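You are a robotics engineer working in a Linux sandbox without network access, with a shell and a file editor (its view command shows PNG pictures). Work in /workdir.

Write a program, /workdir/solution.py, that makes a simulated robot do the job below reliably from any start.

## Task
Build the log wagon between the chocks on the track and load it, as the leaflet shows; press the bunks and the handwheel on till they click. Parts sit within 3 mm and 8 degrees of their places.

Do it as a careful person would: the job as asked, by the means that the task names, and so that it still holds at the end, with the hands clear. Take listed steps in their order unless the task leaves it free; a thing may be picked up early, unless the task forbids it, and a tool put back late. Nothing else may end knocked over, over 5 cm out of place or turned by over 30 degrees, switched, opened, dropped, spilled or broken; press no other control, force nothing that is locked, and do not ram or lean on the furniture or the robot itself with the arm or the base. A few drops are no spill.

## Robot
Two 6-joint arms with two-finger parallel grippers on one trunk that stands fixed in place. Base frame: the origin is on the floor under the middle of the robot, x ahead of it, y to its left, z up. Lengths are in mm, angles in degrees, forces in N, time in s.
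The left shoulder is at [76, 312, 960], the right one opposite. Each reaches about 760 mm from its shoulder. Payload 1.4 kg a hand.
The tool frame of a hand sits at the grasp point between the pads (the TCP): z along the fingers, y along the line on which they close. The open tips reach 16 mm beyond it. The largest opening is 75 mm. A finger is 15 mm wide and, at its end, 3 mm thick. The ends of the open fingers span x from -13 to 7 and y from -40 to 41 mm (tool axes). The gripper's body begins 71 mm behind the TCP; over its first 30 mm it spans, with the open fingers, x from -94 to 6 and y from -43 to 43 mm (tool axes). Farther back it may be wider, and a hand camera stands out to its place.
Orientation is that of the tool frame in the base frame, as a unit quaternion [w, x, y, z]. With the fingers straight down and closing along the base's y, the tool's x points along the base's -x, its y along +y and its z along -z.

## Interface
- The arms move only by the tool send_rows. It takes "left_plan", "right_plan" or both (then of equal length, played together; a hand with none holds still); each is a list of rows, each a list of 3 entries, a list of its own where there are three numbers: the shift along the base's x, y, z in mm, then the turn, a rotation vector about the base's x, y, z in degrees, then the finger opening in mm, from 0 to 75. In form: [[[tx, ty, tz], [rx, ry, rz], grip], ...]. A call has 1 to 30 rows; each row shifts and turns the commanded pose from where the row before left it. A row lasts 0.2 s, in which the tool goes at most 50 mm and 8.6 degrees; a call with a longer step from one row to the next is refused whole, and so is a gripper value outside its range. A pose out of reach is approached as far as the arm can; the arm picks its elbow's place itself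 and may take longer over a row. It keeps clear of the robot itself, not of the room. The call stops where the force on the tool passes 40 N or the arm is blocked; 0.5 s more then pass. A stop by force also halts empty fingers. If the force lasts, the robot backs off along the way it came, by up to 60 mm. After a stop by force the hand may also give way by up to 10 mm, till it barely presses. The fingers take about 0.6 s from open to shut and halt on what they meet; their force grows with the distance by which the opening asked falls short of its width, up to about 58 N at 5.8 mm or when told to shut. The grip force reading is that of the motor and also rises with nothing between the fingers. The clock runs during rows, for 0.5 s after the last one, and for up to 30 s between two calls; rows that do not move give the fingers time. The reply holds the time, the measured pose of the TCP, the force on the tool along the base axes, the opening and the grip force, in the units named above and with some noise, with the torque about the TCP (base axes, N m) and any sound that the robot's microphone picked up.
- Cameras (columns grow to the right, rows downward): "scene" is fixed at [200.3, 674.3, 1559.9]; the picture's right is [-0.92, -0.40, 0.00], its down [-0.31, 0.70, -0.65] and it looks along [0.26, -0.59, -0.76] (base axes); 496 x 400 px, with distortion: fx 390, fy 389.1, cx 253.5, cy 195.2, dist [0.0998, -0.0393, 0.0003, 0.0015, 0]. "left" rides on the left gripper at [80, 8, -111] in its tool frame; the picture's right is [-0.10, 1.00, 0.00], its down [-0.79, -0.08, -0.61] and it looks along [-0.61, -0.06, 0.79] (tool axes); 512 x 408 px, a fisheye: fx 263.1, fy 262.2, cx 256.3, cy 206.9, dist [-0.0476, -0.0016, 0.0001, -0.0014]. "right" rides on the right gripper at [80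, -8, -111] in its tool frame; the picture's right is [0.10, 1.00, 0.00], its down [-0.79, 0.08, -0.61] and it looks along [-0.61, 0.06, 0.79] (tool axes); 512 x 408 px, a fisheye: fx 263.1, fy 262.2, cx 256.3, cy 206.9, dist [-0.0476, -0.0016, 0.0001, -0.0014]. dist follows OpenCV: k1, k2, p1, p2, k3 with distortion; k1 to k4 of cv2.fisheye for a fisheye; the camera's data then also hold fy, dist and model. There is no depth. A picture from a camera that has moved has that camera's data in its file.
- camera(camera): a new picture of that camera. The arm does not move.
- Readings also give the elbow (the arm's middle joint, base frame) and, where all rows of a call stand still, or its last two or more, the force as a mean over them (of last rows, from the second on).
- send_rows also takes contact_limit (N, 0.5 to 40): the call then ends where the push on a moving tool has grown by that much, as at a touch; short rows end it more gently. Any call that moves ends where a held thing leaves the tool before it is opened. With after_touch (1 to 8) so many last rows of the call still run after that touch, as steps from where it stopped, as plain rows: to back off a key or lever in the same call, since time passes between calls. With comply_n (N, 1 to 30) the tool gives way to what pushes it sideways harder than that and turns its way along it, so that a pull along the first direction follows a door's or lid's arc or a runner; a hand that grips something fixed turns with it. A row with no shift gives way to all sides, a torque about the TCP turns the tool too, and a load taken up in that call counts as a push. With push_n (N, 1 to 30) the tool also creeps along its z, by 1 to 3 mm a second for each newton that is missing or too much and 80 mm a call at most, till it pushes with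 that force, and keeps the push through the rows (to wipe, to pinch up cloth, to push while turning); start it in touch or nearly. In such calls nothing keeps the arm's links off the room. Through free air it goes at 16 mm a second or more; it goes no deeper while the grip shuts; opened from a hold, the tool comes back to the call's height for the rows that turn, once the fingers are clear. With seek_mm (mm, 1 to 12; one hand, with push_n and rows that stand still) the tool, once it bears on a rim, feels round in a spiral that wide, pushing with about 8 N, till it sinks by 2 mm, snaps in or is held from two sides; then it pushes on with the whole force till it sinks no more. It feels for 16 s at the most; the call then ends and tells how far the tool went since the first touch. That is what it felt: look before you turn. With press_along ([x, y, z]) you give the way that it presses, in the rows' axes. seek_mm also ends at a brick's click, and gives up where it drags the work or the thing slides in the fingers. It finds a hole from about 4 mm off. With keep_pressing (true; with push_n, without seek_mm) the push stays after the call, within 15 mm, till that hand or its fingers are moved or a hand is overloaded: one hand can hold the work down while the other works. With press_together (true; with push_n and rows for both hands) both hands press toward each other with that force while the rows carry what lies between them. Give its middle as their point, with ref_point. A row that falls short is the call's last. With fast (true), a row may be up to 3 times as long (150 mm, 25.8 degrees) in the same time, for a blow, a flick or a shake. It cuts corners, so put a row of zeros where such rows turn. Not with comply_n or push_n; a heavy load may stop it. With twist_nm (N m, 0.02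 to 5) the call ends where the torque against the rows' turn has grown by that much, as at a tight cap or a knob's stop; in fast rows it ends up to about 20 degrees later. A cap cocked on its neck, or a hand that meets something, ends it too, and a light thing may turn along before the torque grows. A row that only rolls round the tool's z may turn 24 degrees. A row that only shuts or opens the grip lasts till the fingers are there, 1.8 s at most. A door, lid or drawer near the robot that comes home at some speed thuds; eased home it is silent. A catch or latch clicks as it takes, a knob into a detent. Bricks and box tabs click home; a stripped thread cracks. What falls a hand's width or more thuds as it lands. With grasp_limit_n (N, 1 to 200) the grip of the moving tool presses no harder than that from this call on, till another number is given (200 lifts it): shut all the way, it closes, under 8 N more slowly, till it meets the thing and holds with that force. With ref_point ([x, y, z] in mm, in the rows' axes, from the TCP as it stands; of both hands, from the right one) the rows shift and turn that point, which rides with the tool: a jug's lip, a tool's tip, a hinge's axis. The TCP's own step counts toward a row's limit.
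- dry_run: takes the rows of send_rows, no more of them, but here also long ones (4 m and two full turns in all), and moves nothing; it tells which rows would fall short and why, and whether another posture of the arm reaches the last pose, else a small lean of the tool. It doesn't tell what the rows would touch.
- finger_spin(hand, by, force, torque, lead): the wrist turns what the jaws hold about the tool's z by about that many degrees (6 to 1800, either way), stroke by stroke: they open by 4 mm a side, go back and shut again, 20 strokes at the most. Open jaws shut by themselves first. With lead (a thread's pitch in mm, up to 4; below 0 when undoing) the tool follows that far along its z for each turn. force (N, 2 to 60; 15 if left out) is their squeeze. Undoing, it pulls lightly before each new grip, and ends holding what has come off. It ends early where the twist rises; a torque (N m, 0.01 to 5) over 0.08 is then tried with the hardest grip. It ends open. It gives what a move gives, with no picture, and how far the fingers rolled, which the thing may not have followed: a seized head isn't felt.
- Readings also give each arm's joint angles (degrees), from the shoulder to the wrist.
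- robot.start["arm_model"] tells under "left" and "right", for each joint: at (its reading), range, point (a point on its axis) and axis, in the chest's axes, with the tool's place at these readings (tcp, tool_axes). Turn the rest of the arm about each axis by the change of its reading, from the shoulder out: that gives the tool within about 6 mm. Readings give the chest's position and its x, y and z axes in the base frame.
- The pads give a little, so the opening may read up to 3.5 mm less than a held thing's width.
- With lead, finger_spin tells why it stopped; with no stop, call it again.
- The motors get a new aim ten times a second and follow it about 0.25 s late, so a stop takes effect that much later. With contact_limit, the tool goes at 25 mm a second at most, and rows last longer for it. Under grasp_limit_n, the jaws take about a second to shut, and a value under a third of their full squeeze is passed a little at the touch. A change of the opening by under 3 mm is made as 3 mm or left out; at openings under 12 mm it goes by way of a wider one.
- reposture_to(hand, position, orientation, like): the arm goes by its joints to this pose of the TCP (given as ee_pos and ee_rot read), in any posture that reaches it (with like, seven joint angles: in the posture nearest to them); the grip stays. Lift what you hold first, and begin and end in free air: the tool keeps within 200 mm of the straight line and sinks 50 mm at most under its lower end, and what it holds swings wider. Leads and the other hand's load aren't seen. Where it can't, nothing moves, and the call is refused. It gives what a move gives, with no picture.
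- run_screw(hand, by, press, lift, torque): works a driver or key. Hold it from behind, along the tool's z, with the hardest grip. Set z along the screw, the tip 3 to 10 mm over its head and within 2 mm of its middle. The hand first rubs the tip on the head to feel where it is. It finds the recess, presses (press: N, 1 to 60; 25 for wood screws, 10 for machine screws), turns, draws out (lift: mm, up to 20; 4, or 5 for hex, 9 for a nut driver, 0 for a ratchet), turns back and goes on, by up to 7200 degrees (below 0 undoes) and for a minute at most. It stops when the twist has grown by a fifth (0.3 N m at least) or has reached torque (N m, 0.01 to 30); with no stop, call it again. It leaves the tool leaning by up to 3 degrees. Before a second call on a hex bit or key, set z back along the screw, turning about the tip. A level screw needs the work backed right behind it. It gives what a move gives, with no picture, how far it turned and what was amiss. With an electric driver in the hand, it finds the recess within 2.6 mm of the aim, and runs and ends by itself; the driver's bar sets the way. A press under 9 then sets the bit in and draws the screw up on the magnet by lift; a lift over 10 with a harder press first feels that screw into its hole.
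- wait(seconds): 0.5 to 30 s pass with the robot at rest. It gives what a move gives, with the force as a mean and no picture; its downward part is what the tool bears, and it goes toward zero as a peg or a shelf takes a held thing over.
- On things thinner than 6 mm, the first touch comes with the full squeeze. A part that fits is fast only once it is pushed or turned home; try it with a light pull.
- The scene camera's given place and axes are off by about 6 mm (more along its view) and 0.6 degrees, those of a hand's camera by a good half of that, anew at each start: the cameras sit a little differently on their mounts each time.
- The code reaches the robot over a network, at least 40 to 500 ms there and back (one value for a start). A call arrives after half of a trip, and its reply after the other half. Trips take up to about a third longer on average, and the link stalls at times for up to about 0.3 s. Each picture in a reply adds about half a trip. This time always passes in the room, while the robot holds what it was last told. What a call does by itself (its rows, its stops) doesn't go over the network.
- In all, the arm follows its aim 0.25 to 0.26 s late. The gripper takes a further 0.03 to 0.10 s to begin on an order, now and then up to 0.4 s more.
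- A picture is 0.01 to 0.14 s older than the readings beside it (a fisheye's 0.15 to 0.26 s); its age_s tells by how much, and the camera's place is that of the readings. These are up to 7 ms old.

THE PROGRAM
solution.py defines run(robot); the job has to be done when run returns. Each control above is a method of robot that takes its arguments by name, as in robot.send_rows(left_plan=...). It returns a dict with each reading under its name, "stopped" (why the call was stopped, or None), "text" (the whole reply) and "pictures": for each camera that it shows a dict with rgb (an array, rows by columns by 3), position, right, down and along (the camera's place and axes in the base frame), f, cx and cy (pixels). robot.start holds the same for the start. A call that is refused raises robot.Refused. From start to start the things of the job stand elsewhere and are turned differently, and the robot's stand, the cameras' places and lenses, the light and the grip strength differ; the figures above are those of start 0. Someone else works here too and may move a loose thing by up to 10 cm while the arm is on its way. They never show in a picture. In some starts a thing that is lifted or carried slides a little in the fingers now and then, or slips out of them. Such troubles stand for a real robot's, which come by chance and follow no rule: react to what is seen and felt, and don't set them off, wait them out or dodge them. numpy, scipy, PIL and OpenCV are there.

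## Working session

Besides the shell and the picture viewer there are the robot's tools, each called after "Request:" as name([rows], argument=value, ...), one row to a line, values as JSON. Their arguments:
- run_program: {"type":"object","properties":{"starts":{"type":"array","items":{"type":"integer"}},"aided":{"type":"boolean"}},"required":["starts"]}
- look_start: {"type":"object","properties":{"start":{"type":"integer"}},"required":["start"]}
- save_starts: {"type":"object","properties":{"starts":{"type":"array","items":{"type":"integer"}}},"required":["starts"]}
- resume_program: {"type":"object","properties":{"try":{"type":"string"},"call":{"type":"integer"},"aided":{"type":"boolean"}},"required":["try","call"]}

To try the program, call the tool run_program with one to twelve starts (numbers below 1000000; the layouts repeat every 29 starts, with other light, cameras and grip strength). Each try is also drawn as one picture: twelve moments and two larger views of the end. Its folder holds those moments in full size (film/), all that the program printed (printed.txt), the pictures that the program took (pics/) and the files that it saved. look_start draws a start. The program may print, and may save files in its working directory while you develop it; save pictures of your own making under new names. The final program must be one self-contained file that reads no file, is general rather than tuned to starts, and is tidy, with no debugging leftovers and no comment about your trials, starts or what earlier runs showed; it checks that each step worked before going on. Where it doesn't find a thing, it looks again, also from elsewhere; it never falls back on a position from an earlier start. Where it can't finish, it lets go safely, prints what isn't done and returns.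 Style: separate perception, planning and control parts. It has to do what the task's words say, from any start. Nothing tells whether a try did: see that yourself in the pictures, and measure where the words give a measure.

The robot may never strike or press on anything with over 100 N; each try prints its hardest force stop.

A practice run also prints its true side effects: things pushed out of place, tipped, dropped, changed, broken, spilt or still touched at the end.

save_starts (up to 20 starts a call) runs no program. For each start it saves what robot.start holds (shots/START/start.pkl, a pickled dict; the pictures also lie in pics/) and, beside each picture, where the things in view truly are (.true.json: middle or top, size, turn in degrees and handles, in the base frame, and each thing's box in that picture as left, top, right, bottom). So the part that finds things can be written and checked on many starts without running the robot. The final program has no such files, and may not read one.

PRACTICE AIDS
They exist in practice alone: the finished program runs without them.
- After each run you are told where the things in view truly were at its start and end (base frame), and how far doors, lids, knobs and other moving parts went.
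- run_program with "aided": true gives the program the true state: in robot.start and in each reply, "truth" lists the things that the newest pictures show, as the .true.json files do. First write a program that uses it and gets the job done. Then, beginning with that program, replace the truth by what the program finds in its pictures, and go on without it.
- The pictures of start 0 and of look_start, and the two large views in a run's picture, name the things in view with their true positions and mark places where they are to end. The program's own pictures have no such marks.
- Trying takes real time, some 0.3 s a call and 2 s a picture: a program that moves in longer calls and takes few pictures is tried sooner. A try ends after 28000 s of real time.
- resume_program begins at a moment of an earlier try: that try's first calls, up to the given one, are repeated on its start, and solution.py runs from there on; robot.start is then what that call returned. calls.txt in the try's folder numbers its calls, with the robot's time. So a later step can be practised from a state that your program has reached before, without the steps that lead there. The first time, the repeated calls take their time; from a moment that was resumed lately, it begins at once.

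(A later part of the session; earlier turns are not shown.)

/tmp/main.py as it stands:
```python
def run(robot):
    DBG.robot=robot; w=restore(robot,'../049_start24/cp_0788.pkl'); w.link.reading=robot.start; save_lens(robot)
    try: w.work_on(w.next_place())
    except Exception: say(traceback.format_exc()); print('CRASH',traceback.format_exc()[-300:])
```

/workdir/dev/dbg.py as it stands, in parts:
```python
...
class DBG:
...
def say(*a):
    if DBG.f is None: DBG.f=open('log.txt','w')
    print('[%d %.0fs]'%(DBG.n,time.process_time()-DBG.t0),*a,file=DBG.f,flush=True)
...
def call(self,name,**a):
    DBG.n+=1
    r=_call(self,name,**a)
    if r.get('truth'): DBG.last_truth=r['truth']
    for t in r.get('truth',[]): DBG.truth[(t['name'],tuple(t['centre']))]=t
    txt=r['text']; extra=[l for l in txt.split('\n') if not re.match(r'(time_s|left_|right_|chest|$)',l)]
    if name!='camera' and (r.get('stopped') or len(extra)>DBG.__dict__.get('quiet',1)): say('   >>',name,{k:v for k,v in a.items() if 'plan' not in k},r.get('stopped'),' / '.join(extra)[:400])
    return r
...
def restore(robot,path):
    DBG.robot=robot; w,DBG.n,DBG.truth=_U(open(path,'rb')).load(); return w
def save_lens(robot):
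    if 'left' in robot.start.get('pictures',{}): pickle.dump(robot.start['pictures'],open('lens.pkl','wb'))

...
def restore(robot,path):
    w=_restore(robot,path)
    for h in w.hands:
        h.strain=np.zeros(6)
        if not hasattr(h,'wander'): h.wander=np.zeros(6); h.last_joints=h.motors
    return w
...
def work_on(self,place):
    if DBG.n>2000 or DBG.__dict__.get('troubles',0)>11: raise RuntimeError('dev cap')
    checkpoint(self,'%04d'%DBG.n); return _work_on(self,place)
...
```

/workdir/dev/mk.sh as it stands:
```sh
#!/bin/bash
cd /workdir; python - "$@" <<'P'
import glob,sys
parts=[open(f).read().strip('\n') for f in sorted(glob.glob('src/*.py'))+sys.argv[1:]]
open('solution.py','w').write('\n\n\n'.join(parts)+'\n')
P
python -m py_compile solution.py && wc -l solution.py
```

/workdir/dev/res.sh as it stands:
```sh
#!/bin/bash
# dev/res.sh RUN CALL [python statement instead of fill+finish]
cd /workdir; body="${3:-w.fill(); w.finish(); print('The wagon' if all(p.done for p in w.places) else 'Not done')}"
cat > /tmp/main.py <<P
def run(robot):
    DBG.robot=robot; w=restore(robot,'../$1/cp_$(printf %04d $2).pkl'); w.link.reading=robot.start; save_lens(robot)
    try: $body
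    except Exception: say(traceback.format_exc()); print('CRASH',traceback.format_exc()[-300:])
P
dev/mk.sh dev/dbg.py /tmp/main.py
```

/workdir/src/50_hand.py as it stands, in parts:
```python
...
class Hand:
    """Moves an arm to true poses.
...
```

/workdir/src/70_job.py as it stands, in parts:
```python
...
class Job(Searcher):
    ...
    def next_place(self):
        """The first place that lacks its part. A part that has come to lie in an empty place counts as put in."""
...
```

View /workdir/v/a.png

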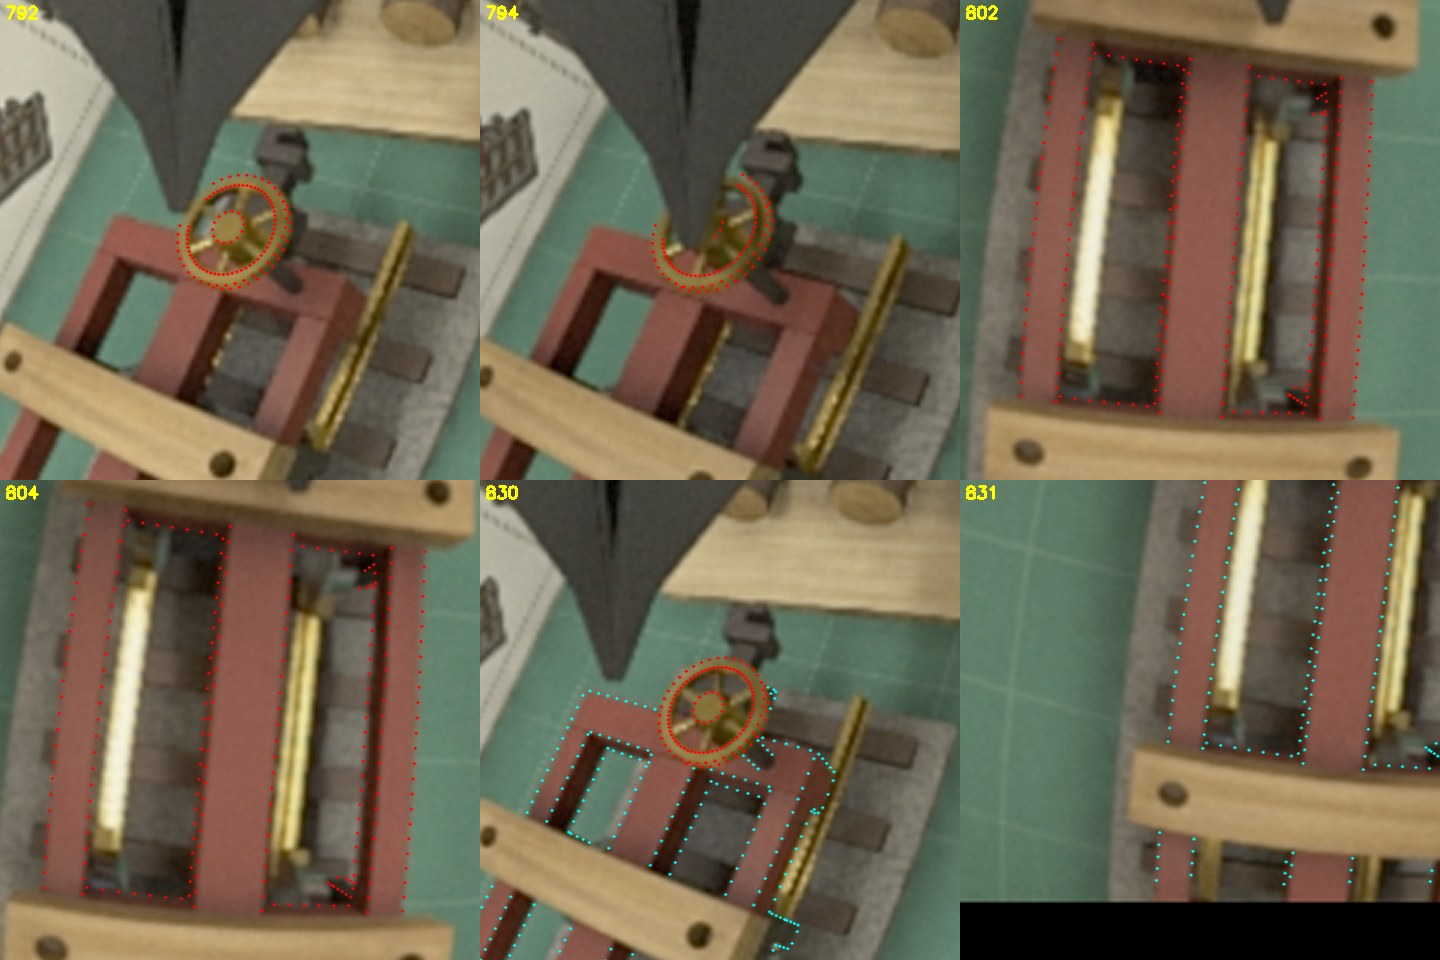

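View /workdir/runs/053_start24/film.png

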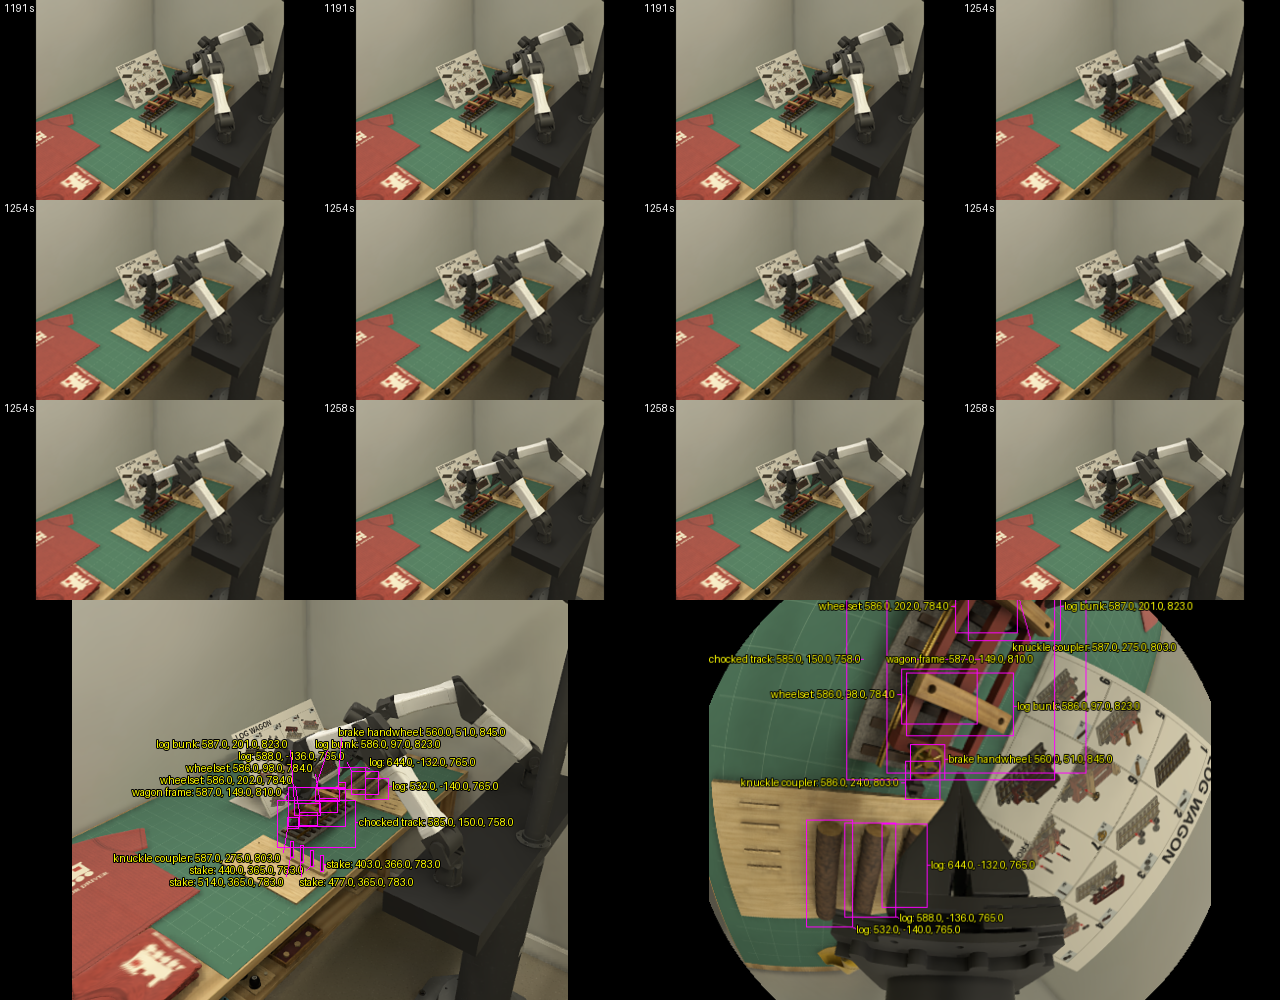

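```bash
cd /workdir && grep -hE "RESULT handwheel|SNAPPED|RESULT (left|right) bunk" runs/0[34]*/log.txt | grep -E "handwheel" | cut -c1-120 | tail -40; dev/res.sh 049_start24 788 "robot.wait(seconds=0.5); r=robot.camera(camera='left'); say([t for t in r.get('truth',[])])"
```

```text
[637 39s]    run RESULT handwheel [0.7  0.04 2.15] 1.4
[901 195s]    run RESULT handwheel [-0.06  0.22  0.26] 5.5
[537 136s]    run RESULT handwheel [-0.06 -0.38  0.42] 0.4
[577 150s]    run RESULT handwheel [-0.11 -0.01  0.52] 7.8
[558 115s]    run RESULT handwheel [ 0.66 -0.29  0.46] 0.7
[863 209s]    run RESULT handwheel [ 0.66 -0.32  0.6 ] 0.7
[585 132s]    run RESULT handwheel [ 0.23 -0.13  0.11] 0.4
[548 115s]    run RESULT handwheel [-0.23 -0.67  0.47] 0.6
[502 111s]    run RESULT handwheel [0.44 0.26 1.23] 0.9
[534 114s]    run SNAPPED handwheel [-0.06 -0.08  0.51] 1.3
[788 62s]    run RESULT handwheel [ 0.54 -0.81  0.91] 0.1
3116 solution.py
```

Request:
resume_program(try="049_start24", call=788, aided=true)

```text
start 24: the program ran to its end; ended at 1193 s after 2 calls; force stops 0; side effects: none; picture: runs/054_start24/film.png
truly, at the start (base frame, mm): wheelset middle [417.0, -25.0, 764.0], turned -129.0 degrees; wheelset middle [447.0, -132.0, 768.0], turned -86.0 degrees; wagon frame middle [526.0, 453.0, 785.0], turned 0.0 degrees; knuckle coupler middle [557.0, 365.0, 756.0], turned -90.0 degrees; knuckle coupler middle [776.0, 391.0, 748.0], turned -51.0 degrees; stake middle [403.0, 366.0, 783.0], turned -90.0 degrees; stake middle [440.0, 365.0, 783.0], turned -90.0 degrees; stake middle [477.0, 365.0, 783.0], turned -90.0 degrees; stake middle [514.0, 365.0, 783.0], turned -90.0 degrees; log middle [644.0, -132.0, 765.0], turned -86.0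 degrees; log middle [588.0, -136.0, 765.0], turned -86.0 degrees; log middle [532.0, -140.0, 765.0], turned -86.0 degrees; log bunk middle [451.0, -186.0, 757.0], turned -86.0 degrees; log bunk middle [454.0, -234.0, 757.0], turned -86.0 degrees; brake handwheel middle [702.0, 370.0, 748.0], turned -144.0 degrees; wheel and log board middle [530.0, -140.0, 748.0], turned -86.0 degrees
truly, at the end (base frame, mm): wheelset middle [584.0, 202.0, 784.0], turned -89.0 degrees; wheelset middle [586.0, 98.0, 784.0], turned -89.0 degrees; wagon frame middle [585.0, 150.0, 810.0], turned -88.0 degrees; knuckle coupler middle [582.0, 276.0, 803.0], turned 92.0 degrees; knuckle coupler middle [589.0, 24.0, 803.0], turned -88.0 degrees; stake middle [403.0, 366.0, 783.0], turned -90.0 degrees; stake middle [440.0, 365.0, 783.0], turned -178.0 degrees; stake middle [477.0, 365.0, 783.0], turned -90.0 degrees; stake middle [514.0, 365.0, 783.0], turned -90.0 degrees; log middle [644.0, -132.0, 765.0], turned -86.0 degrees; log middle [588.0, -136.0, 765.0], turned -86.0 degrees; log middle [532.0, -140.0, 765.0], turned -86.0 degrees; log bunk middle [586.0, 98.0, 823.0], turned -89.0 degrees; log bunk middle [584.0, 202.0, 823.0], turned 91.0 degrees; brake handwheel middle [561.0, 51.0, 846.0], turned -140.0 degrees; chocked track middle [585.0, 150.0, 758.0], turned -90.0 degrees
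```

```bash
cd /workdir && cut -c1-2500 runs/054_start24/log.txt
```

```text
[788 0s] [{'name': 'wheelset', 'centre': [584.0, 202.0, 784.0], 'size': [36.0, 76.0, 36.0], 'yaw': -89.0, 'tilt': 8, 'foot_top_z': [763.0, 804.0]}, {'name': 'wheelset', 'centre': [586.0, 98.0, 784.0], 'size': [36.0, 76.0, 36.0], 'yaw': -89.0, 'tilt': 7, 'foot_top_z': [764.0, 804.0]}, {'name': 'wagon frame', 'centre': [585.0, 150.0, 810.0], 'size': [248.0, 76.0, 71.0], 'yaw': -88.0, 'tilt': 0, 'foot_top_z': [775.0, 846.0]}, {'name': 'knuckle coupler', 'centre': [582.0, 276.0, 803.0], 'size': [40.0, 18.0, 12.0], 'yaw': 92.0, 'tilt': 7, 'foot_top_z': [794.0, 811.0]}, {'name': 'knuckle coupler', 'centre': [589.0, 24.0, 803.0], 'size': [40.0, 18.0, 12.0], 'yaw': -88.0, 'tilt': 7, 'foot_top_z': [794.0, 811.0]}, {'name': 'stake', 'centre': [403.0, 366.0, 783.0], 'size': [8.0, 8.0, 60.0], 'yaw': -90.0, 'tilt': 0, 'foot_top_z': [753.0, 813.0]}, {'name': 'stake', 'centre': [440.0, 365.0, 783.0], 'size': [8.0, 8.0, 60.0], 'yaw': -178.0, 'tilt': 1, 'foot_top_z': [753.0, 813.0]}, {'name': 'stake', 'centre': [477.0, 365.0, 783.0], 'size': [8.0, 8.0, 60.0], 'yaw': -90.0, 'tilt': 0, 'foot_top_z': [753.0, 813.0]}, {'name': 'stake', 'centre': [514.0, 365.0, 783.0], 'size': [8.0, 8.0, 60.0], 'yaw': -90.0, 'tilt': 0, 'foot_top_z': [753.0, 813.0]}, {'name': 'log', 'centre': [644.0, -132.0, 765.0], 'size': [150.0, 30.0, 30.0], 'yaw': -86.0, 'tilt': 0, 'foot_top_z': [750.0, 780.0]}, {'name': 'log', 'centre': [588.0, -136.0, 765.0], 'size': [150.0, 30.0, 30.0], 'yaw': -86.0, 'tilt': 0, 'foot_top_z': [750.0, 780.0]}, {'name': 'log', 'centre': [532.0, -140.0, 765.0], 'size': [150.0, 30.0, 30.0], 'yaw': -86.0, 'tilt': 0, 'foot_top_z': [750.0, 780.0]}, {'name': 'log bunk', 'centre': [586.0, 98.0, 823.0], 'size': [18.0, 88.0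, 14.0], 'yaw': -89.0, 'tilt': 0, 'foot_top_z': [816.0, 830.0]}, {'name': 'log bunk', 'centre': [584.0, 202.0, 823.0], 'size': [18.0, 88.0, 14.0], 'yaw': 91.0, 'tilt': 0, 'foot_top_z': [816.0, 830.0]}, {'name': 'brake handwheel', 'centre': [561.0, 51.0, 846.0], 'size': [24.0, 26.0, 13.0], 'yaw': -140.0, 'tilt': 0, 'foot_top_z': [840.0, 853.0]}, {'name': 'chocked track', 'centre': [585.0, 150.0, 758.0], 'size': [280.0, 110.0, 32.0], 'yaw': -90.0, 'tilt': 0, 'foot_top_z': [742.0, 774.0]}]
```

```bash
cd /workdir && cat > /tmp/main.py <<'P'
def run(robot):
    DBG.robot=robot; w=restore(robot,'../049_start24/cp_0788.pkl'); w.link.reading=robot.start; save_lens(robot)
    DBG.quiet=0
    _b=Hand.bear
    def bear(self,point,force):
        try: _b(self,point,force)
        finally:
            r=w.link.call('camera',camera='right'); say('   text',r['text'][:200].replace('\n',' / '))
            say('   TRUTH',[(t['name'][:5],t['centre'],t['tilt'],t['foot_top_z']) for t in r.get('truth',[]) if t['name'] in ('brake handwheel','wagon frame')])
    Hand.bear=bear
    try: w.work_on(w.next_place())
    except Exception: say(traceback.format_exc()[-100:])
P
dev/mk.sh dev/dbg.py /tmp/main.py
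```

```text
3124 solution.py
```

Request:
resume_program(try="049_start24", call=788, aided=true)

```text
start 24: the program ran to its end; ended at 1259 s after 58 calls; force stops 0; side effects: none; picture: runs/055_start24/film.png
truly, at the start (base frame, mm): wheelset middle [417.0, -25.0, 764.0], turned -129.0 degrees; wheelset middle [447.0, -132.0, 768.0], turned -86.0 degrees; wagon frame middle [526.0, 453.0, 785.0], turned 0.0 degrees; knuckle coupler middle [557.0, 365.0, 756.0], turned -90.0 degrees; knuckle coupler middle [776.0, 391.0, 748.0], turned -51.0 degrees; stake middle [403.0, 366.0, 783.0], turned -90.0 degrees; stake middle [440.0, 365.0, 783.0], turned -90.0 degrees; stake middle [477.0, 365.0, 783.0], turned -90.0 degrees; stake middle [514.0, 365.0, 783.0], turned -90.0 degrees; log middle [644.0, -132.0, 765.0], turned -86.0 degrees; log middle [588.0, -136.0, 765.0], turned -86.0 degrees; log middle [532.0, -140.0, 765.0], turned -86.0 degrees; log bunk middle [451.0, -186.0, 757.0], turned -86.0 degrees; log bunk middle [454.0, -234.0, 757.0], turned -86.0 degrees; brake handwheel middle [702.0, 370.0, 748.0], turned -144.0 degrees; wheel and log board middle [530.0, -140.0, 748.0], turned -86.0 degrees
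truly, at the end (base frame, mm): wheelset middle [586.0, 202.0, 784.0], turned -90.0 degrees; wheelset middle [586.0, 98.0, 784.0], turned -90.0 degrees; wagon frame middle [587.0, 149.0, 810.0], turned -90.0 degrees; knuckle coupler middle [587.0, 275.0, 803.0], turned 90.0 degrees; knuckle coupler middle [587.0, 23.0, 803.0], turned -90.0 degrees; stake middle [403.0, 366.0, 783.0], turned -90.0 degrees; stake middle [440.0, 365.0, 783.0], turned -178.0 degrees; stake middle [477.0, 365.0, 783.0], turned -90.0 degrees; stake middle [514.0, 365.0, 783.0], turned -90.0 degrees; log middle [644.0, -132.0, 765.0], turned -86.0 degrees; log middle [588.0, -136.0, 765.0], turned -86.0 degrees; log middle [532.0, -140.0, 765.0], turned -86.0 degrees; log bunk middle [587.0, 97.0, 823.0], turned -90.0 degrees; log bunk middle [587.0, 201.0, 823.0], turned 90.0 degrees; brake handwheel middle [561.0, 51.0, 845.0], turned -138.0 degrees; chocked track middle [585.0, 150.0, 758.0], turned -90.0 degrees
```

```bash
cd /workdir && grep -E "bear|TRUTH|heard|text|stopped|SNAP|Trouble" runs/055_start24/log.txt | cut -c1-230
```

```text
[811 2s]    bear left 7 clicks 2 F [-3.1  1.2 10.6] tip [603.19 201.53 828.85] strain [ 0.   0.6  0.4  1.9  2.5 -0.2]
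[812 2s]    text taken
[812 2s]    TRUTH [('wagon', [586.0, 150.0, 810.0], 0, [775.0, 846.0]), ('brake', [562.0, 51.0, 846.0], 0, [840.0, 853.0])]
[813 2s]    bear right 6 clicks 2 F [-0.9  0.4  8.5] tip [581.35  49.86 849.43] strain [ 0.   0.7  0.4  3.9  1.5 -0.6]
[814 2s]    text taken
[814 2s]    TRUTH [('wagon', [586.0, 150.0, 810.0], 0, [775.0, 846.0]), ('brake', [562.0, 52.0, 846.0], 1, [839.0, 853.0])]
[815 2s]    bear left 10 clicks 2 F [-0.6  1.8 16.6] tip [602.49 202.1  826.6 ] strain [ 0.   1.   0.6  2.9  3.9 -0.4]
[816 2s]    text taken
[816 2s]    TRUTH [('wagon', [586.0, 150.0, 810.0], 0, [775.0, 846.0]), ('brake', [562.0, 51.0, 846.0], 1, [839.0, 853.0])]
[817 2s]    bear right 12 clicks 2 F [-4.2 -0.9 13.2] tip [579.7   48.39 845.98] strain [ 0.   1.3  0.9  7.7  3.  -1.3]
[818 2s]    text taken
[818 2s]    TRUTH [('wagon', [586.0, 150.0, 810.0], 0, [775.0, 846.0]), ('brake', [562.0, 51.0, 846.0], 1, [839.0, 853.0])]
[819 2s]    bear left 14 clicks 2 F [-1.9  1.7 20.5] tip [601.92 202.16 826.08] strain [ 0.   1.3  0.8  4.   5.2 -0.5]
[820 2s]    text taken
[820 2s]    TRUTH [('wagon', [586.0, 150.0, 810.0], 0, [775.0, 846.0]), ('brake', [562.0, 51.0, 846.0], 1, [839.0, 853.0])]
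[821 2s]    bear right 18 clicks 2 F [ 0.6  0.5 17.7] tip [577.65  46.25 841.14] strain [ 0.   2.   1.3 11.3  4.5 -1.8]
[822 2s]    text taken
[822 2s]    TRUTH [('wagon', [586.0, 150.0, 810.0], 0, [774.0, 846.0]), ('brake', [561.0, 51.0, 845.0], 5, [837.0, 853.0])]
[823 2s]    bear left 17 clicks 2 F [-2.2  2.1 21.5] tip [600.78 202.22 824.15] strain [ 0.   1.7  1.   4.9  6.5 -0.6]
[824 2s]    text taken
[824 2s]    TRUTH [('wagon', [586.0, 150.0, 810.0], 0, [774.0, 846.0]), ('brake', [561.0, 51.0, 845.0], 5, [837.0, 853.0])]
[825 2s]    bear right 24 clicks 2 F [-2.1 -0.4 22. ] tip [576.71  44.99 837.29] strain [ 0.   2.7  1.7 14.7  6.  -2.4]
[826 2s]    text taken
[826 2s]    TRUTH [('wagon', [586.0, 150.0, 810.0], 0, [774.0, 846.0]), ('brake', [561.0, 51.0, 845.0], 5, [836.0, 853.0])]
[827 2s]    bear left 21 clicks 2 F [-0.9  1.  25.3] tip [600.33 202.65 822.12] strain [ 0.   2.   1.2  5.8  7.9 -0.7]
[828 2s]    text taken
[828 2s]    TRUTH [('wagon', [586.0, 149.0, 810.0], 0, [774.0, 846.0]), ('brake', [561.0, 51.0, 845.0], 5, [836.0, 853.0])]
[829 2s]    bear right 30 clicks 2 F [-1.1  1.2 26.5] tip [576.42  42.03 831.59] strain [ 0.   3.3  2.1 18.   7.5 -2.9]
[830 2s]    text taken
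[830 2s]    TRUTH [('wagon', [587.0, 149.0, 810.0], 0, [774.0, 846.0]), ('brake', [561.0, 51.0, 845.0], 5, [836.0, 853.0])]
[831 2s]    bear left 24 clicks 2 F [-0.5 -0.2 25.3] tip [600.05 202.9  820.49] strain [ 0.   2.3  1.3  6.4  8.8 -0.8]
[832 2s]    text taken
[832 2s]    TRUTH [('wagon', [587.0, 149.0, 810.0], 0, [774.0, 846.0]), ('brake', [561.0, 51.0, 845.0], 5, [836.0, 853.0])]
[833 2s]    bear right 34 clicks 2 F [-2.9  0.9 29.5] tip [575.59  41.13 829.45] strain [ 0.   3.8  2.4 20.2  8.2 -3.3]
[834 2s]    text taken
[834 2s]    TRUTH [('wagon', [587.0, 149.0, 810.0], 0, [774.0, 846.0]), ('brake', [561.0, 51.0, 844.0], 5, [836.0, 852.0])]
[835 2s]    bear left 25 clicks 2 F [ 0.   0.7 25. ] tip [599.75 203.74 818.55] strain [ 0.   2.4  1.4  6.8  9.3 -0.8]
[836 2s]    text taken
[836 2s]    TRUTH [('wagon', [587.0, 149.0, 810.0], 0, [774.0, 846.0]), ('brake', [561.0, 51.0, 844.0], 5, [836.0, 852.0])]
[837 2s]    bear right 37 clicks 2 F [ 0.4  2.7 33.3] tip [575.27  40.9  828.71] strain [ 0.   4.1  2.6 21.5  8.8 -3.5]
[838 2s]    text taken
[838 2s]    TRUTH [('wagon', [587.0, 149.0, 810.0], 0, [774.0, 846.0]), ('brake', [561.0, 51.0, 844.0], 5, [836.0, 852.0])]
[839 2s]    bear right 0 clicks 2 F [2.6 1.2 2.2] tip [582.31  50.43 850.13] strain [0. 0. 0. 0. 0. 0.]
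[840 2s]    text taken
[840 2s]    TRUTH [('wagon', [587.0, 149.0, 810.0], 0, [774.0, 846.0]), ('brake', [561.0, 51.0, 845.0], 5, [837.0, 853.0])]
[841 2s]    bear left 0 clicks 2 F [-1.3  1.2  4.7] tip [605.92 201.27 829.61] strain [0. 0. 0. 0. 0. 0.]
[842 2s]    text taken
[842 2s]    TRUTH [('wagon', [587.0, 149.0, 810.0], 0, [775.0, 846.0]), ('brake', [561.0, 51.0, 845.0], 5, [837.0, 853.0])]
[846 3s] ise Trouble(f"the {self.place.name} did not click")
<run_path>.Trouble: the handwheel did not click
```

```bash
cd /workdir && cat src/40_paths.py src/44_raking.py
```

```text
# ======================================================================================================
# Planning: room for the arm
# ======================================================================================================

DOWN = np.diag([-1.0, 1.0, -1.0])
ARMS_APART = 26.0
PARKED = np.array([-28.0, 5, 104, 60, 90, 0])
PLINTH = box((-200, 166), both_ways(440), (0, 908))


def finger_spheres():
    """Rows of (x, distance from the pad's plane, z, radius, margin) that fill a finger."""
    rows, z = [], Fingers.Z[-1] - 1.2
    while z > Fingers.Z[0]:
        radius = np.interp(z, Fingers.Z, Fingers.THICK) / 2
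        front, back = Fingers.FRONT - radius, np.interp(z, Fingers.Z, Fingers.BACK) + radius
        margin = np.interp(z, (-40, 8), (2.5, 0.5))
        rows += [(x, radius, z, radius, margin) for x in np.linspace(back, front, int((front - back) / radius / 2) + 2)]
        z -= 1.7 * radius
    return np.array(rows)


FINGER_SPHERES = finger_spheres()


class Arm:
    """An arm as the planner sees it: true joint angles, in the mat's coordinates."""

    def __init__(self, start, side):
        self.side = side
        self.kinematics = Kinematics(start, side)
        self.calibration = Calibration(self.kinematics)

    @property
    def origin(self):
        return self.calibration.state[Calibration.ORIGIN]

    @property
    def mount(self):
        return self.calibration.mount

    @property
    def base(self):
        return self.kinematics.points[0] + self.origin

    def solve(self, tools):
        return self.kinematics.solve(pose(-self.origin) @ tools)

    def forward(self, q):
        return pose(self.origin) @ self.kinematics.forward(q)

    def spare(self, q):
        return self.kinematics.spare(q - self.calibration.state[:6] * [0, 0, 0, 1, 1, 1])

    def spheres(self, q, opening):
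        """Spheres that fill the arm at an array of postures: centres, radii, and the margins they want."""
        tool, points, axes = self.kinematics.chain(q)
        fingers = [FINGER_SPHERES * [1, side, 1, 1, 1] + [0, side * opening / 2, 0, 0, 0] for side in SIDES]
        lens = self.mount[:3, 3]
        body = [(x, y, -80, 13, 2) for x in np.linspace(-82, -6, 4) for y in np.linspace(-34, 34, 5)]
        body += [(-44, 0, z, 33, 4) for z in (-110, -135, -160)] + [(-80, 0, -102, 20, 3)]
        body += [(*p, 6, 3) for p in np.linspace((-5, 0, -125), lens - 12 * self.mount[:3, 2], 7)[:-1]]
        body += [(*lens - 12 * self.mount[:3, 2], 17, 2)]
        hand = np.concatenate([*fingers, body])
        centres = hand[:, :3] @ tool[..., :3, :3].swapaxes(-1, -2) + tool[..., None, :3, 3]
        links = [points[..., a, :] + share * (points[..., a + 1, :] - points[..., a, :])
                 for a in (1, 2) for share in np.linspace(0.2, 1, 5)]
        links += [points[..., 4, :], points[..., 4, :] - 30 * axes[..., 4, :]]
        return (np.concatenate([centres, np.stack(links, -2)], -2) + self.origin,
                np.r_[hand[:, 3], [44] * 10, 36, 36], np.r_[hand[:, 4], [8] * 12])

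    def solids(self, q, opening):
        """The arm as an obstacle for the other one."""
        tool, points, axes = self.kinematics.chain(q)
        hand = union([Fingers(opening).body, box((-95, 8), both_ways(max(opening / 2 + 26, 47)), (-95, -60)),
                      cylinder((-44, 0, -90), (-44, 0, -200), 34),
                      box((-20, 104), self.mount[1, 3] + np.array([-16, 16]), (-138, -100))])
        links = [cylinder(points[k] - 40 * unit(points[k + 1] - points[k]),
                          points[k + 1] + 40 * unit(points[k + 1] - points[k]), 45) for k in (1, 2)]
        links.append(cylinder(points[4] + 30 * axes[4], points[4] - 70 * axes[4], 36))
        return (hand.at(tool) + union(links)).at(pose(self.origin))

    def own_room(self, q):
        """Room between the hand and the robot's plinth and upper arm, which the robot judges by its readings."""
        tool, points, axes = self.kinematics.chain(q - self.calibration.state[:6])
        hand = np.array([(-44, 0, -110, 37), (-44, 0, -160, 37), (-80, 0, -102, 23), (0, 0, -20, 45), (0, 0, -70, 40),
                         (*self.mount[:3, 3] - 12 * self.mount[:3, 2], 19)])
        centres = hand[:, :3] @ tool[:, :3, :3].swapaxes(1, 2) + tool[:, None, :3, 3]
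        centres = np.concatenate([centres, points[:, 3:5], (points[:, 4] - 30 * axes[:, 4])[:, None]], 1)
        shoulder, link = points[:, 1:2], points[:, 2:3] - points[:, 1:2]
        along = np.clip(((centres - shoulder) * link).sum(2) / (link * link).sum(2), -0.2, 1)
        to_link = np.linalg.norm(centres - shoulder - along[..., None] * link, axis=2) - 58
        to_plinth = PLINTH.distance(centres.reshape(-1, 3)).reshape(len(q), -1)
        return (np.minimum(to_link, to_plinth) - np.r_[hand[:, 3], 52, 44, 44]).min(1)

    def clearance(self, q, opening, obstacles, load=None):
        """Room (mm) beyond the margins, for each of a list of postures; load is points in the tool's axes."""
        centres, radii, margins = self.spheres(q, opening)
        need = radii + margins
        room = self.own_room(q)
        room[room >= 0] = 30.0
        if load is not None:
            tools = self.forward(q)
            centres = np.concatenate([centres, load @ tools[:, :3, :3].swapaxes(1, 2) + tools[:, None, :3, 3]], 1)
            need = np.r_[need, np.zeros(len(load))]
        low, high = centres.min(0), centres.max(0)
        for group in np.array_split(np.argsort(need), 4):
            a, b = low[group].min(0), high[group].max(0)
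            near = obstacles.near((a + b) / 2, np.linalg.norm(b - a) / 2 + need[group].max() + 30)
            distance = near.distance(centres[:, group].reshape(-1, 3)).reshape(len(q), -1)
            room = np.minimum(room, (distance - need[group]).min(1))
        return room


def plan_path(arm, start, goal, opening, obstacles, load=None, roundabout=True):
    """Postures that lead from start to goal with room to spare, or None."""
    ends, sway = np.array([start, goal]), np.array([1, 1, 0.7, 0.5, 0.5, 0.4])
    end_room = arm.clearance(ends, opening, obstacles, load)
    end_tools = arm.forward(ends)

    def roomy(q):
        away = np.linalg.norm(arm.forward(q)[:, None, :3, 3] - end_tools[:, :3, 3], axis=2)
        need = np.minimum((np.minimum(end_room, 0.5 * end_room) - 0.5 + 0.15 * away).min(1), 14)
        return arm.clearance(q, opening, obstacles, load) >= need

    def free(a, b):
        q = np.linspace(a, b, int(np.abs((b - a) * sway).max() / 1.5) + 2)
        return all(roomy(part).all() for part in (q[::5], q))

    if free(start, goal):
        return [goal]
    lifts = np.pad([(-4, -2, 4), (-9, 0, 4), (-16, 5, 4), (-25, 16, 0), (-38, 32, 0), (-55, 50, 0)], ((0, 0), (1, 2)))
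    nodes = np.concatenate([*ends[:, None] + lifts, *(arm.solve(pose(height * EZ) @ end_tools) for height in (25, 60, 120))])
    scatter = np.random.default_rng(0).normal(size=(160, 6)) * np.linspace(4, 22, 160)[:, None] / sway
    for vias in (nodes, np.r_[nodes, np.resize(np.r_[ends, ends, nodes[4:8]], scatter.shape) + scatter])[:1 + roundabout]:
        vias = vias[(arm.spare(vias) > -3) & (vias[:, 2] < 150)]
        route = shortest_route(np.concatenate([ends, vias[roomy(vias)] if len(vias) else vias]), sway, free)
        if route is not None:
            return route
    return None


def shortest_route(nodes, scale, free):
    """The nodes after the first on the shortest free way to the second, or None; legs are judged only when needed."""
    lengths = np.linalg.norm((nodes[:, None] - nodes) * scale, axis=2) + 3
    judged = {}
    for _ in range(300):
        before = csgraph.dijkstra(lengths, indices=1, return_predecessors=True)[1]
        if before[0] < 0:
            break
        route = [0]
        while route[-1] != 1:
            route.append(before[route[-1]])
        for a, b in zip(route, route[1:]):
            if (a, b) not in judged:
                judged[a, b] = judged[b, a] = free(nodes[a], nodes[b])
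            if not judged[a, b]:
                lengths[a, b] = lengths[b, a] = 0
                break
        else:
            return list(nodes[route[1:]])
    return None


def parked(arm, room):
    """A posture in which the arm is folded up and swung as far aside as the room allows."""
    postures = PARKED + np.outer(np.arange(0, 41, 5), np.eye(6)[0])
    return postures[np.argmax(arm.clearance(postures, 75, room) > 12)]


def plan_views(arm, target, opening, obstacles, distance, elevation, azimuths=(0,), fault=None):
    """Postures from which the camera sees the target from about one of those ways, the best first.

    Azimuth 0 is from the shoulder. fault tells what else speaks against a place of the camera."""
    bearing = np.degrees(np.arctan2(*(target - arm.base)[1::-1]))
    tools, costs = [], []
    asides = sorted({azimuth + aside for azimuth in azimuths for aside in (0, -20, 20, -40, 40)})
    slopes = [slope for slope in elevation - np.array([0, 10, 20, 32, -10, -20]) if 14 < slope < 86]
    for far, slope, aside in itertools.product((1.0, 1.17, 1.33, 1.5, 1.9, 2.4), slopes, asides):
        heading = about(EZ, bearing + aside)
        eye = target - far * distance * heading @ about(EY, slope) @ EX
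        cost = 6 * (far - 1) + ((slope - elevation) / 16) ** 2 + (np.abs(aside - np.array(azimuths)).min() / 35) ** 2
        cost += fault(eye) if fault else 0
        for off in (12, 22, 32):
            rot = heading @ about(EY, slope - off - np.degrees(np.arcsin(arm.mount[2, 2]))) @ DOWN
            tools.append(pose(eye - rot @ arm.mount[:3, 3], rot))
            costs.append(cost + ((off - 22) / 16) ** 2)
    q = arm.solve(np.array(tools))
    order = np.argsort(costs + (np.maximum(q[:, 0] - 45, 0) / 12) ** 2)
    order = order[(arm.spare(q[order]) > 8) & (q[order, 2] < 140)]
    for batch in np.array_split(order, len(order) // 12 + 1) if len(order) else ():
        yield from q[batch[(arm.clearance(q[batch], opening, obstacles) > 12) & (arm.own_room(q[batch]) > 8)]]
# ======================================================================================================
# Planning: raking in a part that lies beyond the fingers' grasp, with a stake
# ======================================================================================================

RAKE_GRIPS = grips(7.8, EY, -EZ, [(0, 0, 54)], (10, 20, 30))
RAKE_TIP = np.array([0.0, 0.0, 5.0])
LONGEST_STROKE = 15.0
Stroke = collections.namedtuple("Stroke", "first last shift")


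def better_spots(arm, part, others):
    """Level shifts that leave a part nearer and freer, one for each direction, the best first."""
    skin, others = apply(part.pose, part.kind.shape.skin), others.near(part.centre, 200)
    lengths = np.arange(0, 121, 6)[:, None]
    shifts = lengths[..., None] * (turns(EZ, np.radians(range(0, 360, 12))) @ EX)
    low, high = (np.array([[others.distance(skin + shift + height * EZ).min() for shift in row] for row in shifts])
                 for height in (2.5, 11.5))
    reach = np.linalg.norm((part.centre + shifts - arm.base)[..., :2], axis=2)
    costs = np.interp(reach, (150, 260, 560, 645, 750), (11, 0, 0, 7, 60)) + np.interp(high, (0, 8, 40), (12, 5, 0))
    costs[1:] += lengths[1:] / 40 + np.interp(np.minimum.accumulate(low[1:]), (1, 1.5, 12), (999, 4, 0))
    best = costs.min(0)
    return [shifts[costs[:, k].argmin(), k] for k in np.argsort(best) if best[k] < costs[0, 0]]


def plan_stroke(arm, part, held, room, others):
    """The poses between which a stake, held so, pushes a part some way towards a better spot; or None.

    The stake leans over the part, which keeps that from toppling."""
    middle = np.r_[part.centre[:2], apply(part.pose, part.kind.shape.hull)[:, 2].min() + 8.5]
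    shaft, load = np.outer(np.arange(1, 45, 2), EZ), apply(held, STAKE.shape.skin)
    for shift in better_spots(arm, part, others)[:8]:
        way, options = unit(shift), []
        behind = middle - np.outer(np.arange(100), way)
        start = behind[part.solids.distance(behind) < 11][-1]
        for touch in touches(arm, start, range(-20, 21, 10), range(0, 81, 3), range(-75, 76, 15), apply(held, [RAKE_TIP])):
            up = touch.tool[:3, :3] @ held[:3, 2]
            pitch = np.degrees(np.arctan2(up[2], up @ way))
            if 38 < pitch < 100 and up[2] > 0.55:
                options.append(touch._replace(cost=touch.cost + ((pitch - 58) / 10) ** 2 + (np.cross(up, way)[2] / 0.35) ** 2))
        shift = way * min(np.linalg.norm(shift), LONGEST_STROKE)
        options.sort(key=lambda touch: touch.cost)
        touch = first_roomy(options, room + others, [0 * EZ, shift + 6 * way, 18 * EZ], 1, 7.8, load)
        if touch:
            slid = [shifted(touch.tool @ held, length * way) for length in range(-8, 24)]
            contact = next((t for t in slid if part.solids.distance(apply(t, shaft)).min() < 3.3), slid[-1])
            return Stroke(shifted(contact, -6 * way), shifted(contact, shift), shift)
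    return None


def plan_raking(arm, part, stakes, scene):
    """The stake with which an arm can best rake a part, and how it is taken; or None."""
    options = []
    for stake in stakes:
        holds = Holds(arm, STAKE, Site(stake.pose, scene.room + scene.solids(stake), 8), RAKE_GRIPS)
        options += [(stake, hold) for hold in map(holds.best, range(len(RAKE_GRIPS))) if hold]
    for stake, hold in sorted(options, key=lambda option: option[1].cost + option[1].grip.cost)[:6]:
        if plan_stroke(arm, part, inverse(hold.grip.pose), scene.room, scene.solids(part, stake)):
            return stake, hold
    return None


def easy_to_take(arm, part, obstacles):
    return Holds(arm, part.kind, Site(part.pose, obstacles, 8), part.kind.grips).offers(6.5)
```

```bash
cd /workdir && cat src/42_grasps.py; cat /tmp/cps.txt; cat dev/simall.sh dev/simsum.sh
```

```text
# ======================================================================================================
# Planning: grasps, and the way of a part to its place
# ======================================================================================================

HOVER = 28.0
DETOUR = 2.0
Site = collections.namedtuple("Site", "pose obstacles gap final", defaults=[False])
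Hold = collections.namedtuple("Hold", "cost grip tool opening")
Transfer = collections.namedtuple("Transfer", "cost arm take put stage", defaults=[None])


def stretch_cost(arm, tools, leeway):
    """What it costs to have the tool at each pose and a little above it; infinite out of reach."""
    low, high = (arm.solve(pose(height * EZ) @ tools) for height in (0, 18))
    spare = np.minimum(arm.spare(low), arm.spare(high))
    inward = np.maximum(low[:, 0] - 45, 0)
    beyond = np.maximum(-2 - spare, inward - 22).clip(0)
    return np.where(beyond <= leeway, (np.maximum(16 - spare, 0) / 9) ** 2 + (inward / 12) ** 2 + 3 * beyond, np.inf)


class Holds:
    """All ways for one arm to hold a part at a site; their room is worked out only when it is asked for.

    The tool's poses that have been tried in vain cost more. Leeway eases the demands on room and reach."""

    def __init__(self, arm, kind, site, ways, tried=(), leeway=0.0):
        self.arm, self.kind, self.site, self.ways, self.need = arm, kind, site, ways, -leeway
        tilts = kind.tilts if site.final else {}
        self.tools = site.pose @ np.array([*kind.symmetries, *tilts.values()]) @ np.array([grip.pose for grip in ways])[:, None]
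        self.costs = np.full(self.tools.shape[:2], np.inf)
        upright = self.tools[..., 2, 2] < -0.3
        if upright.any():
            roll = np.degrees(np.arcsin(np.abs(self.tools[upright][:, 2, 1])))
            self.costs[upright] = stretch_cost(arm, self.tools[upright], 1.5 * leeway) + (roll / 22) ** 2
        self.costs += np.r_[np.zeros(len(kind.symmetries)), (np.array(list(tilts)) / 3) ** 2]
        for tool in tried:
            self.costs += 3 * np.exp(-(((self.tools - tool) / [0.3, 0.3, 0.3, 25]) ** 2).sum((2, 3)))
        self.least = self.costs.min(1)
        self.obstacles = site.obstacles + kind.shape.body.at(site.pose)
        self.known = {}

    def best(self, k):
        """The best hold with the k-th grip, or None."""
        if k not in self.known:
            self.known[k] = self._search(k)
        return self.known[k]

    def offers(self, limit=np.inf, fitting=False):
        """Whether there is a hold that costs less than the limit."""
        return any(self.least[k] + self.ways[k].cost < limit and self.best(k) and self.best(k).cost + self.ways[k].cost < limit
                   for k in np.argsort(self.least) if self.ways[k].fitting or not fitting)

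    def _search(self, k):
        order = np.argsort(self.costs[k])[:16]
        order = order[np.isfinite(self.costs[k, order])]
        grip, found = self.ways[k], None
        if not len(order):
            return None
        for play in {self.site.gap, min(self.site.gap, 3.5), 2.0}:
            opening, tools = max(min(grip.width + 2 * play, 75), 12.5), self.tools[k, order]
            costs = self.costs[k, order] + 0.3 * (self.site.gap - play) + (play < 3)
            if found is not None and costs.min() > found.cost:
                continue
            rooms = self.arm.clearance(self.arm.solve(tools), opening, self.obstacles)
            costs += (np.maximum(2.5 - rooms, 0) / 2) ** 2 + 4 * np.maximum(-rooms, 0)
            for j in np.argsort(costs):
                if rooms[j] < self.need or found is not None and costs[j] > found.cost:
                    continue
                way = [shifted(tools[j], way_out(tools[j]) * height) for height in (7, 15, HOVER)]
                if self.arm.clearance(self.arm.solve(np.array(way)), opening, self.obstacles).min() >= self.need:
                    found = Hold(costs[j], grip, tools[j], opening)
        return found


def pairings(takes, puts, fitting):
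    """The least that each grip of each arm can cost at two sites, as (cost, grip's number, holds, holds)."""
    return [(cost, k, take, put) for take in takes for put in puts if take.arm is put.arm
            for k, cost in enumerate(take.least + put.least + [grip.cost for grip in take.ways])
            if cost < np.inf and (take.ways[k].fitting or not fitting)]


def best_transfer(options, limit=np.inf):
    """The cheapest of the pairings that has room at both sites, or None."""
    best = None
    for least, k, takes, puts in sorted(options, key=lambda option: option[0]):
        if least >= limit:
            break
        if puts.best(k) and takes.best(k):
            cost = takes.ways[k].cost + takes.best(k).cost + puts.best(k).cost
            if cost < limit:
                best, limit = Transfer(cost, takes.arm, takes.best(k), puts.best(k)), cost
    return best


def stages(kind, spots, obstacles):
    """Ways to set a part down on the mat at one of the spots, clear of the obstacles."""
    for spot, rest in itertools.product(spots, kind.rests):
        seen = []
        for yaw in range(0, 360, 30):
            released, settled = (flat_pose(*spot, MAT_Z, yaw) @ t for t in rest)
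            if all(gap(kind.nearest(released, other), other)[1] > 5 for other in seen):
                seen.append(released)
                if obstacles.distance(apply(settled, kind.shape.skin)).min() > 14:
                    yield Rest(released, settled)


def as_it_lies(part):
    """The part's kind with rough grips, which pinch it whichever way it is turned, and with its present rest."""
    kind, hull = copy.copy(part.kind), apply(part.pose, part.kind.shape.hull) - part.centre
    kind.symmetries, kind.axis, kind.grips = np.eye(4)[None], None, []
    kind.rests = [Rest(kind.lying(part.pose[:3, :3], 2), kind.lying(part.pose[:3, :3]))]
    for closing in turns(EZ, np.radians(range(0, 360, 15))) @ EY:
        low, high = np.sort(hull @ closing)[[0, -1]]
        middle = part.centre + closing * (low + high) / 2
        ways = grips(high - low, closing, -EZ, [middle, middle + 2.5 * EZ], LEANS, fitting=False, cost=(high - low) / 10)
        kind.grips += [grip._replace(pose=inverse(part.pose) @ grip.pose, rough=True) for grip in ways if grip.width < 62]
    return kind


class Route:
    """Plans how a part gets from where it lies to its place: at once, or by way of the mat."""

    def __init__(self, arms, part, kind, goal, scene, tried):
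        self.arms, self.part, self.kind, self.scene, self.tried = arms, part, kind, scene, tried
        self.obstacles = scene.room + scene.solids(part)
        self.takes, self.puts = self.holds(part.pose, 8), [] if goal is None else self.holds(goal, 4, True)

    def holds(self, t, play, final=False):
        site = Site(t, self.obstacles, play, final)
        return [Holds(arm, self.kind, site, self.kind.grips, self.tried, 1.0 * final) for arm in self.arms]

    def stages(self, topple):
        found = stages(self.kind, self.scene.free_spots(self.part), self.scene.solids(self.part))
        return [stage for stage in found if topple or np.array_equal(*stage)]

    def direct(self, limit=np.inf):
        return best_transfer(pairings(self.takes, self.puts, True), limit)

    def staged(self, limit=np.inf):
        """The first transfer of the best way by the mat, with the cost of both."""
        options, best = [], None
        for stage in self.stages(False) if self.can_put(limit) and self.can_take() else ():
            holds = self.holds(stage.settled, 6)
            legs = pairings(self.takes, holds, False), pairings(holds, self.puts, True)
            if all(legs):
                options.append(([min(option[0] for option in leg) for leg in legs], legs, stage))
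        for least, legs, stage in sorted(options, key=lambda option: sum(option[0]))[:24]:
            first = sum(least) < limit and best_transfer(legs[0], limit - least[1])
            second = first and best_transfer(legs[1], limit - first.cost)
            if second:
                best = first._replace(cost=first.cost + second.cost, stage=stage)
                limit = best.cost - 0.5
        return best

    def can_take(self):
        return any(takes.offers() for takes in self.takes)

    def can_put(self, limit=np.inf):
        return any(puts.offers(limit, True) for puts in self.puts)

    def nearer(self):
        """A transfer to the mat that leaves the part more upright, or else just in the open."""
        options = []
        for stage in self.stages(True) if self.can_take() else ():
            leg = pairings(self.takes, self.holds(stage.released, 3), False)
            if leg:
                options.append((min(option[0] for option in leg) + 12 * (1 - stage.settled[2, 2]), leg, stage))
        for _, leg, stage in sorted(options, key=lambda option: option[0])[:40]:
            first = best_transfer(leg)
            if first:
                return first._replace(stage=stage)
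        return None


def plan_release(arm, part, width, t, obstacles, final=False):
    """How an arm can have the part that it holds at a pose and let go of it there, or None."""
    return Holds(arm, part.kind, Site(t, obstacles, 7, final), [Grip(inverse(part.own), width, 0.0, True)], leeway=2.6).best(0)


def plan_putting_away(arm, part, width, scene):
    """A stage on which an arm can let go of the part that it holds: upright, or else just as it is held."""
    spots, others = scene.free_spots(part), scene.solids(part)
    options = sorted(stages(part.kind, spots, others), key=lambda stage: -stage.released[2, 2])
    options += [Rest(*[flat_pose(*spot, MAT_Z) @ part.kind.lying(part.pose[:3, :3], 5)] * 2) for spot in spots]
    holds = ((plan_release(arm, part, width, stage.released, scene.room + others), stage) for stage in options)
    best = min(itertools.islice((pair for pair in holds if pair[0]), 6), key=lambda pair: pair[0].cost, default=None)
runs/040_start0/cp_0056.pkl
runs/040_start1/cp_0056.pkl
runs/040_start2/cp_0055.pkl
runs/040_start3/cp_0056.pkl
runs/040_start4/cp_0057.pkl
runs/040_start5/cp_0056.pkl
runs/040_start6/cp_0055.pkl
runs/040_start9/cp_0056.pkl
runs/040_start10/cp_0056.pkl
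runs/040_start13/cp_0056.pkl
runs/040_start24/cp_0055.pkl
runs/040_start26/cp_0056.pkl
runs/035_start7/cp_survey.pkl
runs/035_start8/cp_survey.pkl
runs/035_start11/cp_survey.pkl
runs/035_start14/cp_survey.pkl
runs/035_start22/cp_survey.pkl
runs/035_start23/cp_survey.pkl
runs/035_start28/cp_survey.pkl
#!/bin/bash
cd /workdir; export OMP_NUM_THREADS=1 OPENBLAS_NUM_THREADS=1
cat ${1:-/tmp/cps.txt} | xargs -P2 -I{} bash -c 'n=$(echo {} | sed -E "s/.*start([0-9]+).*/\1/"); timeout 400 python dev/sim.py {} > /tmp/sim/$n.txt 2>&1'
for f in $(ls /tmp/sim/*.txt | sort -V); do echo "== $(basename $f) $(tail -1 $f | cut -c1-80) stages $(grep -c 'stage \[' $f)"; grep -E "^(!!|PRINT|PLAN drag)" $f | uniq -c | cut -c1-110 | head -6; done
```

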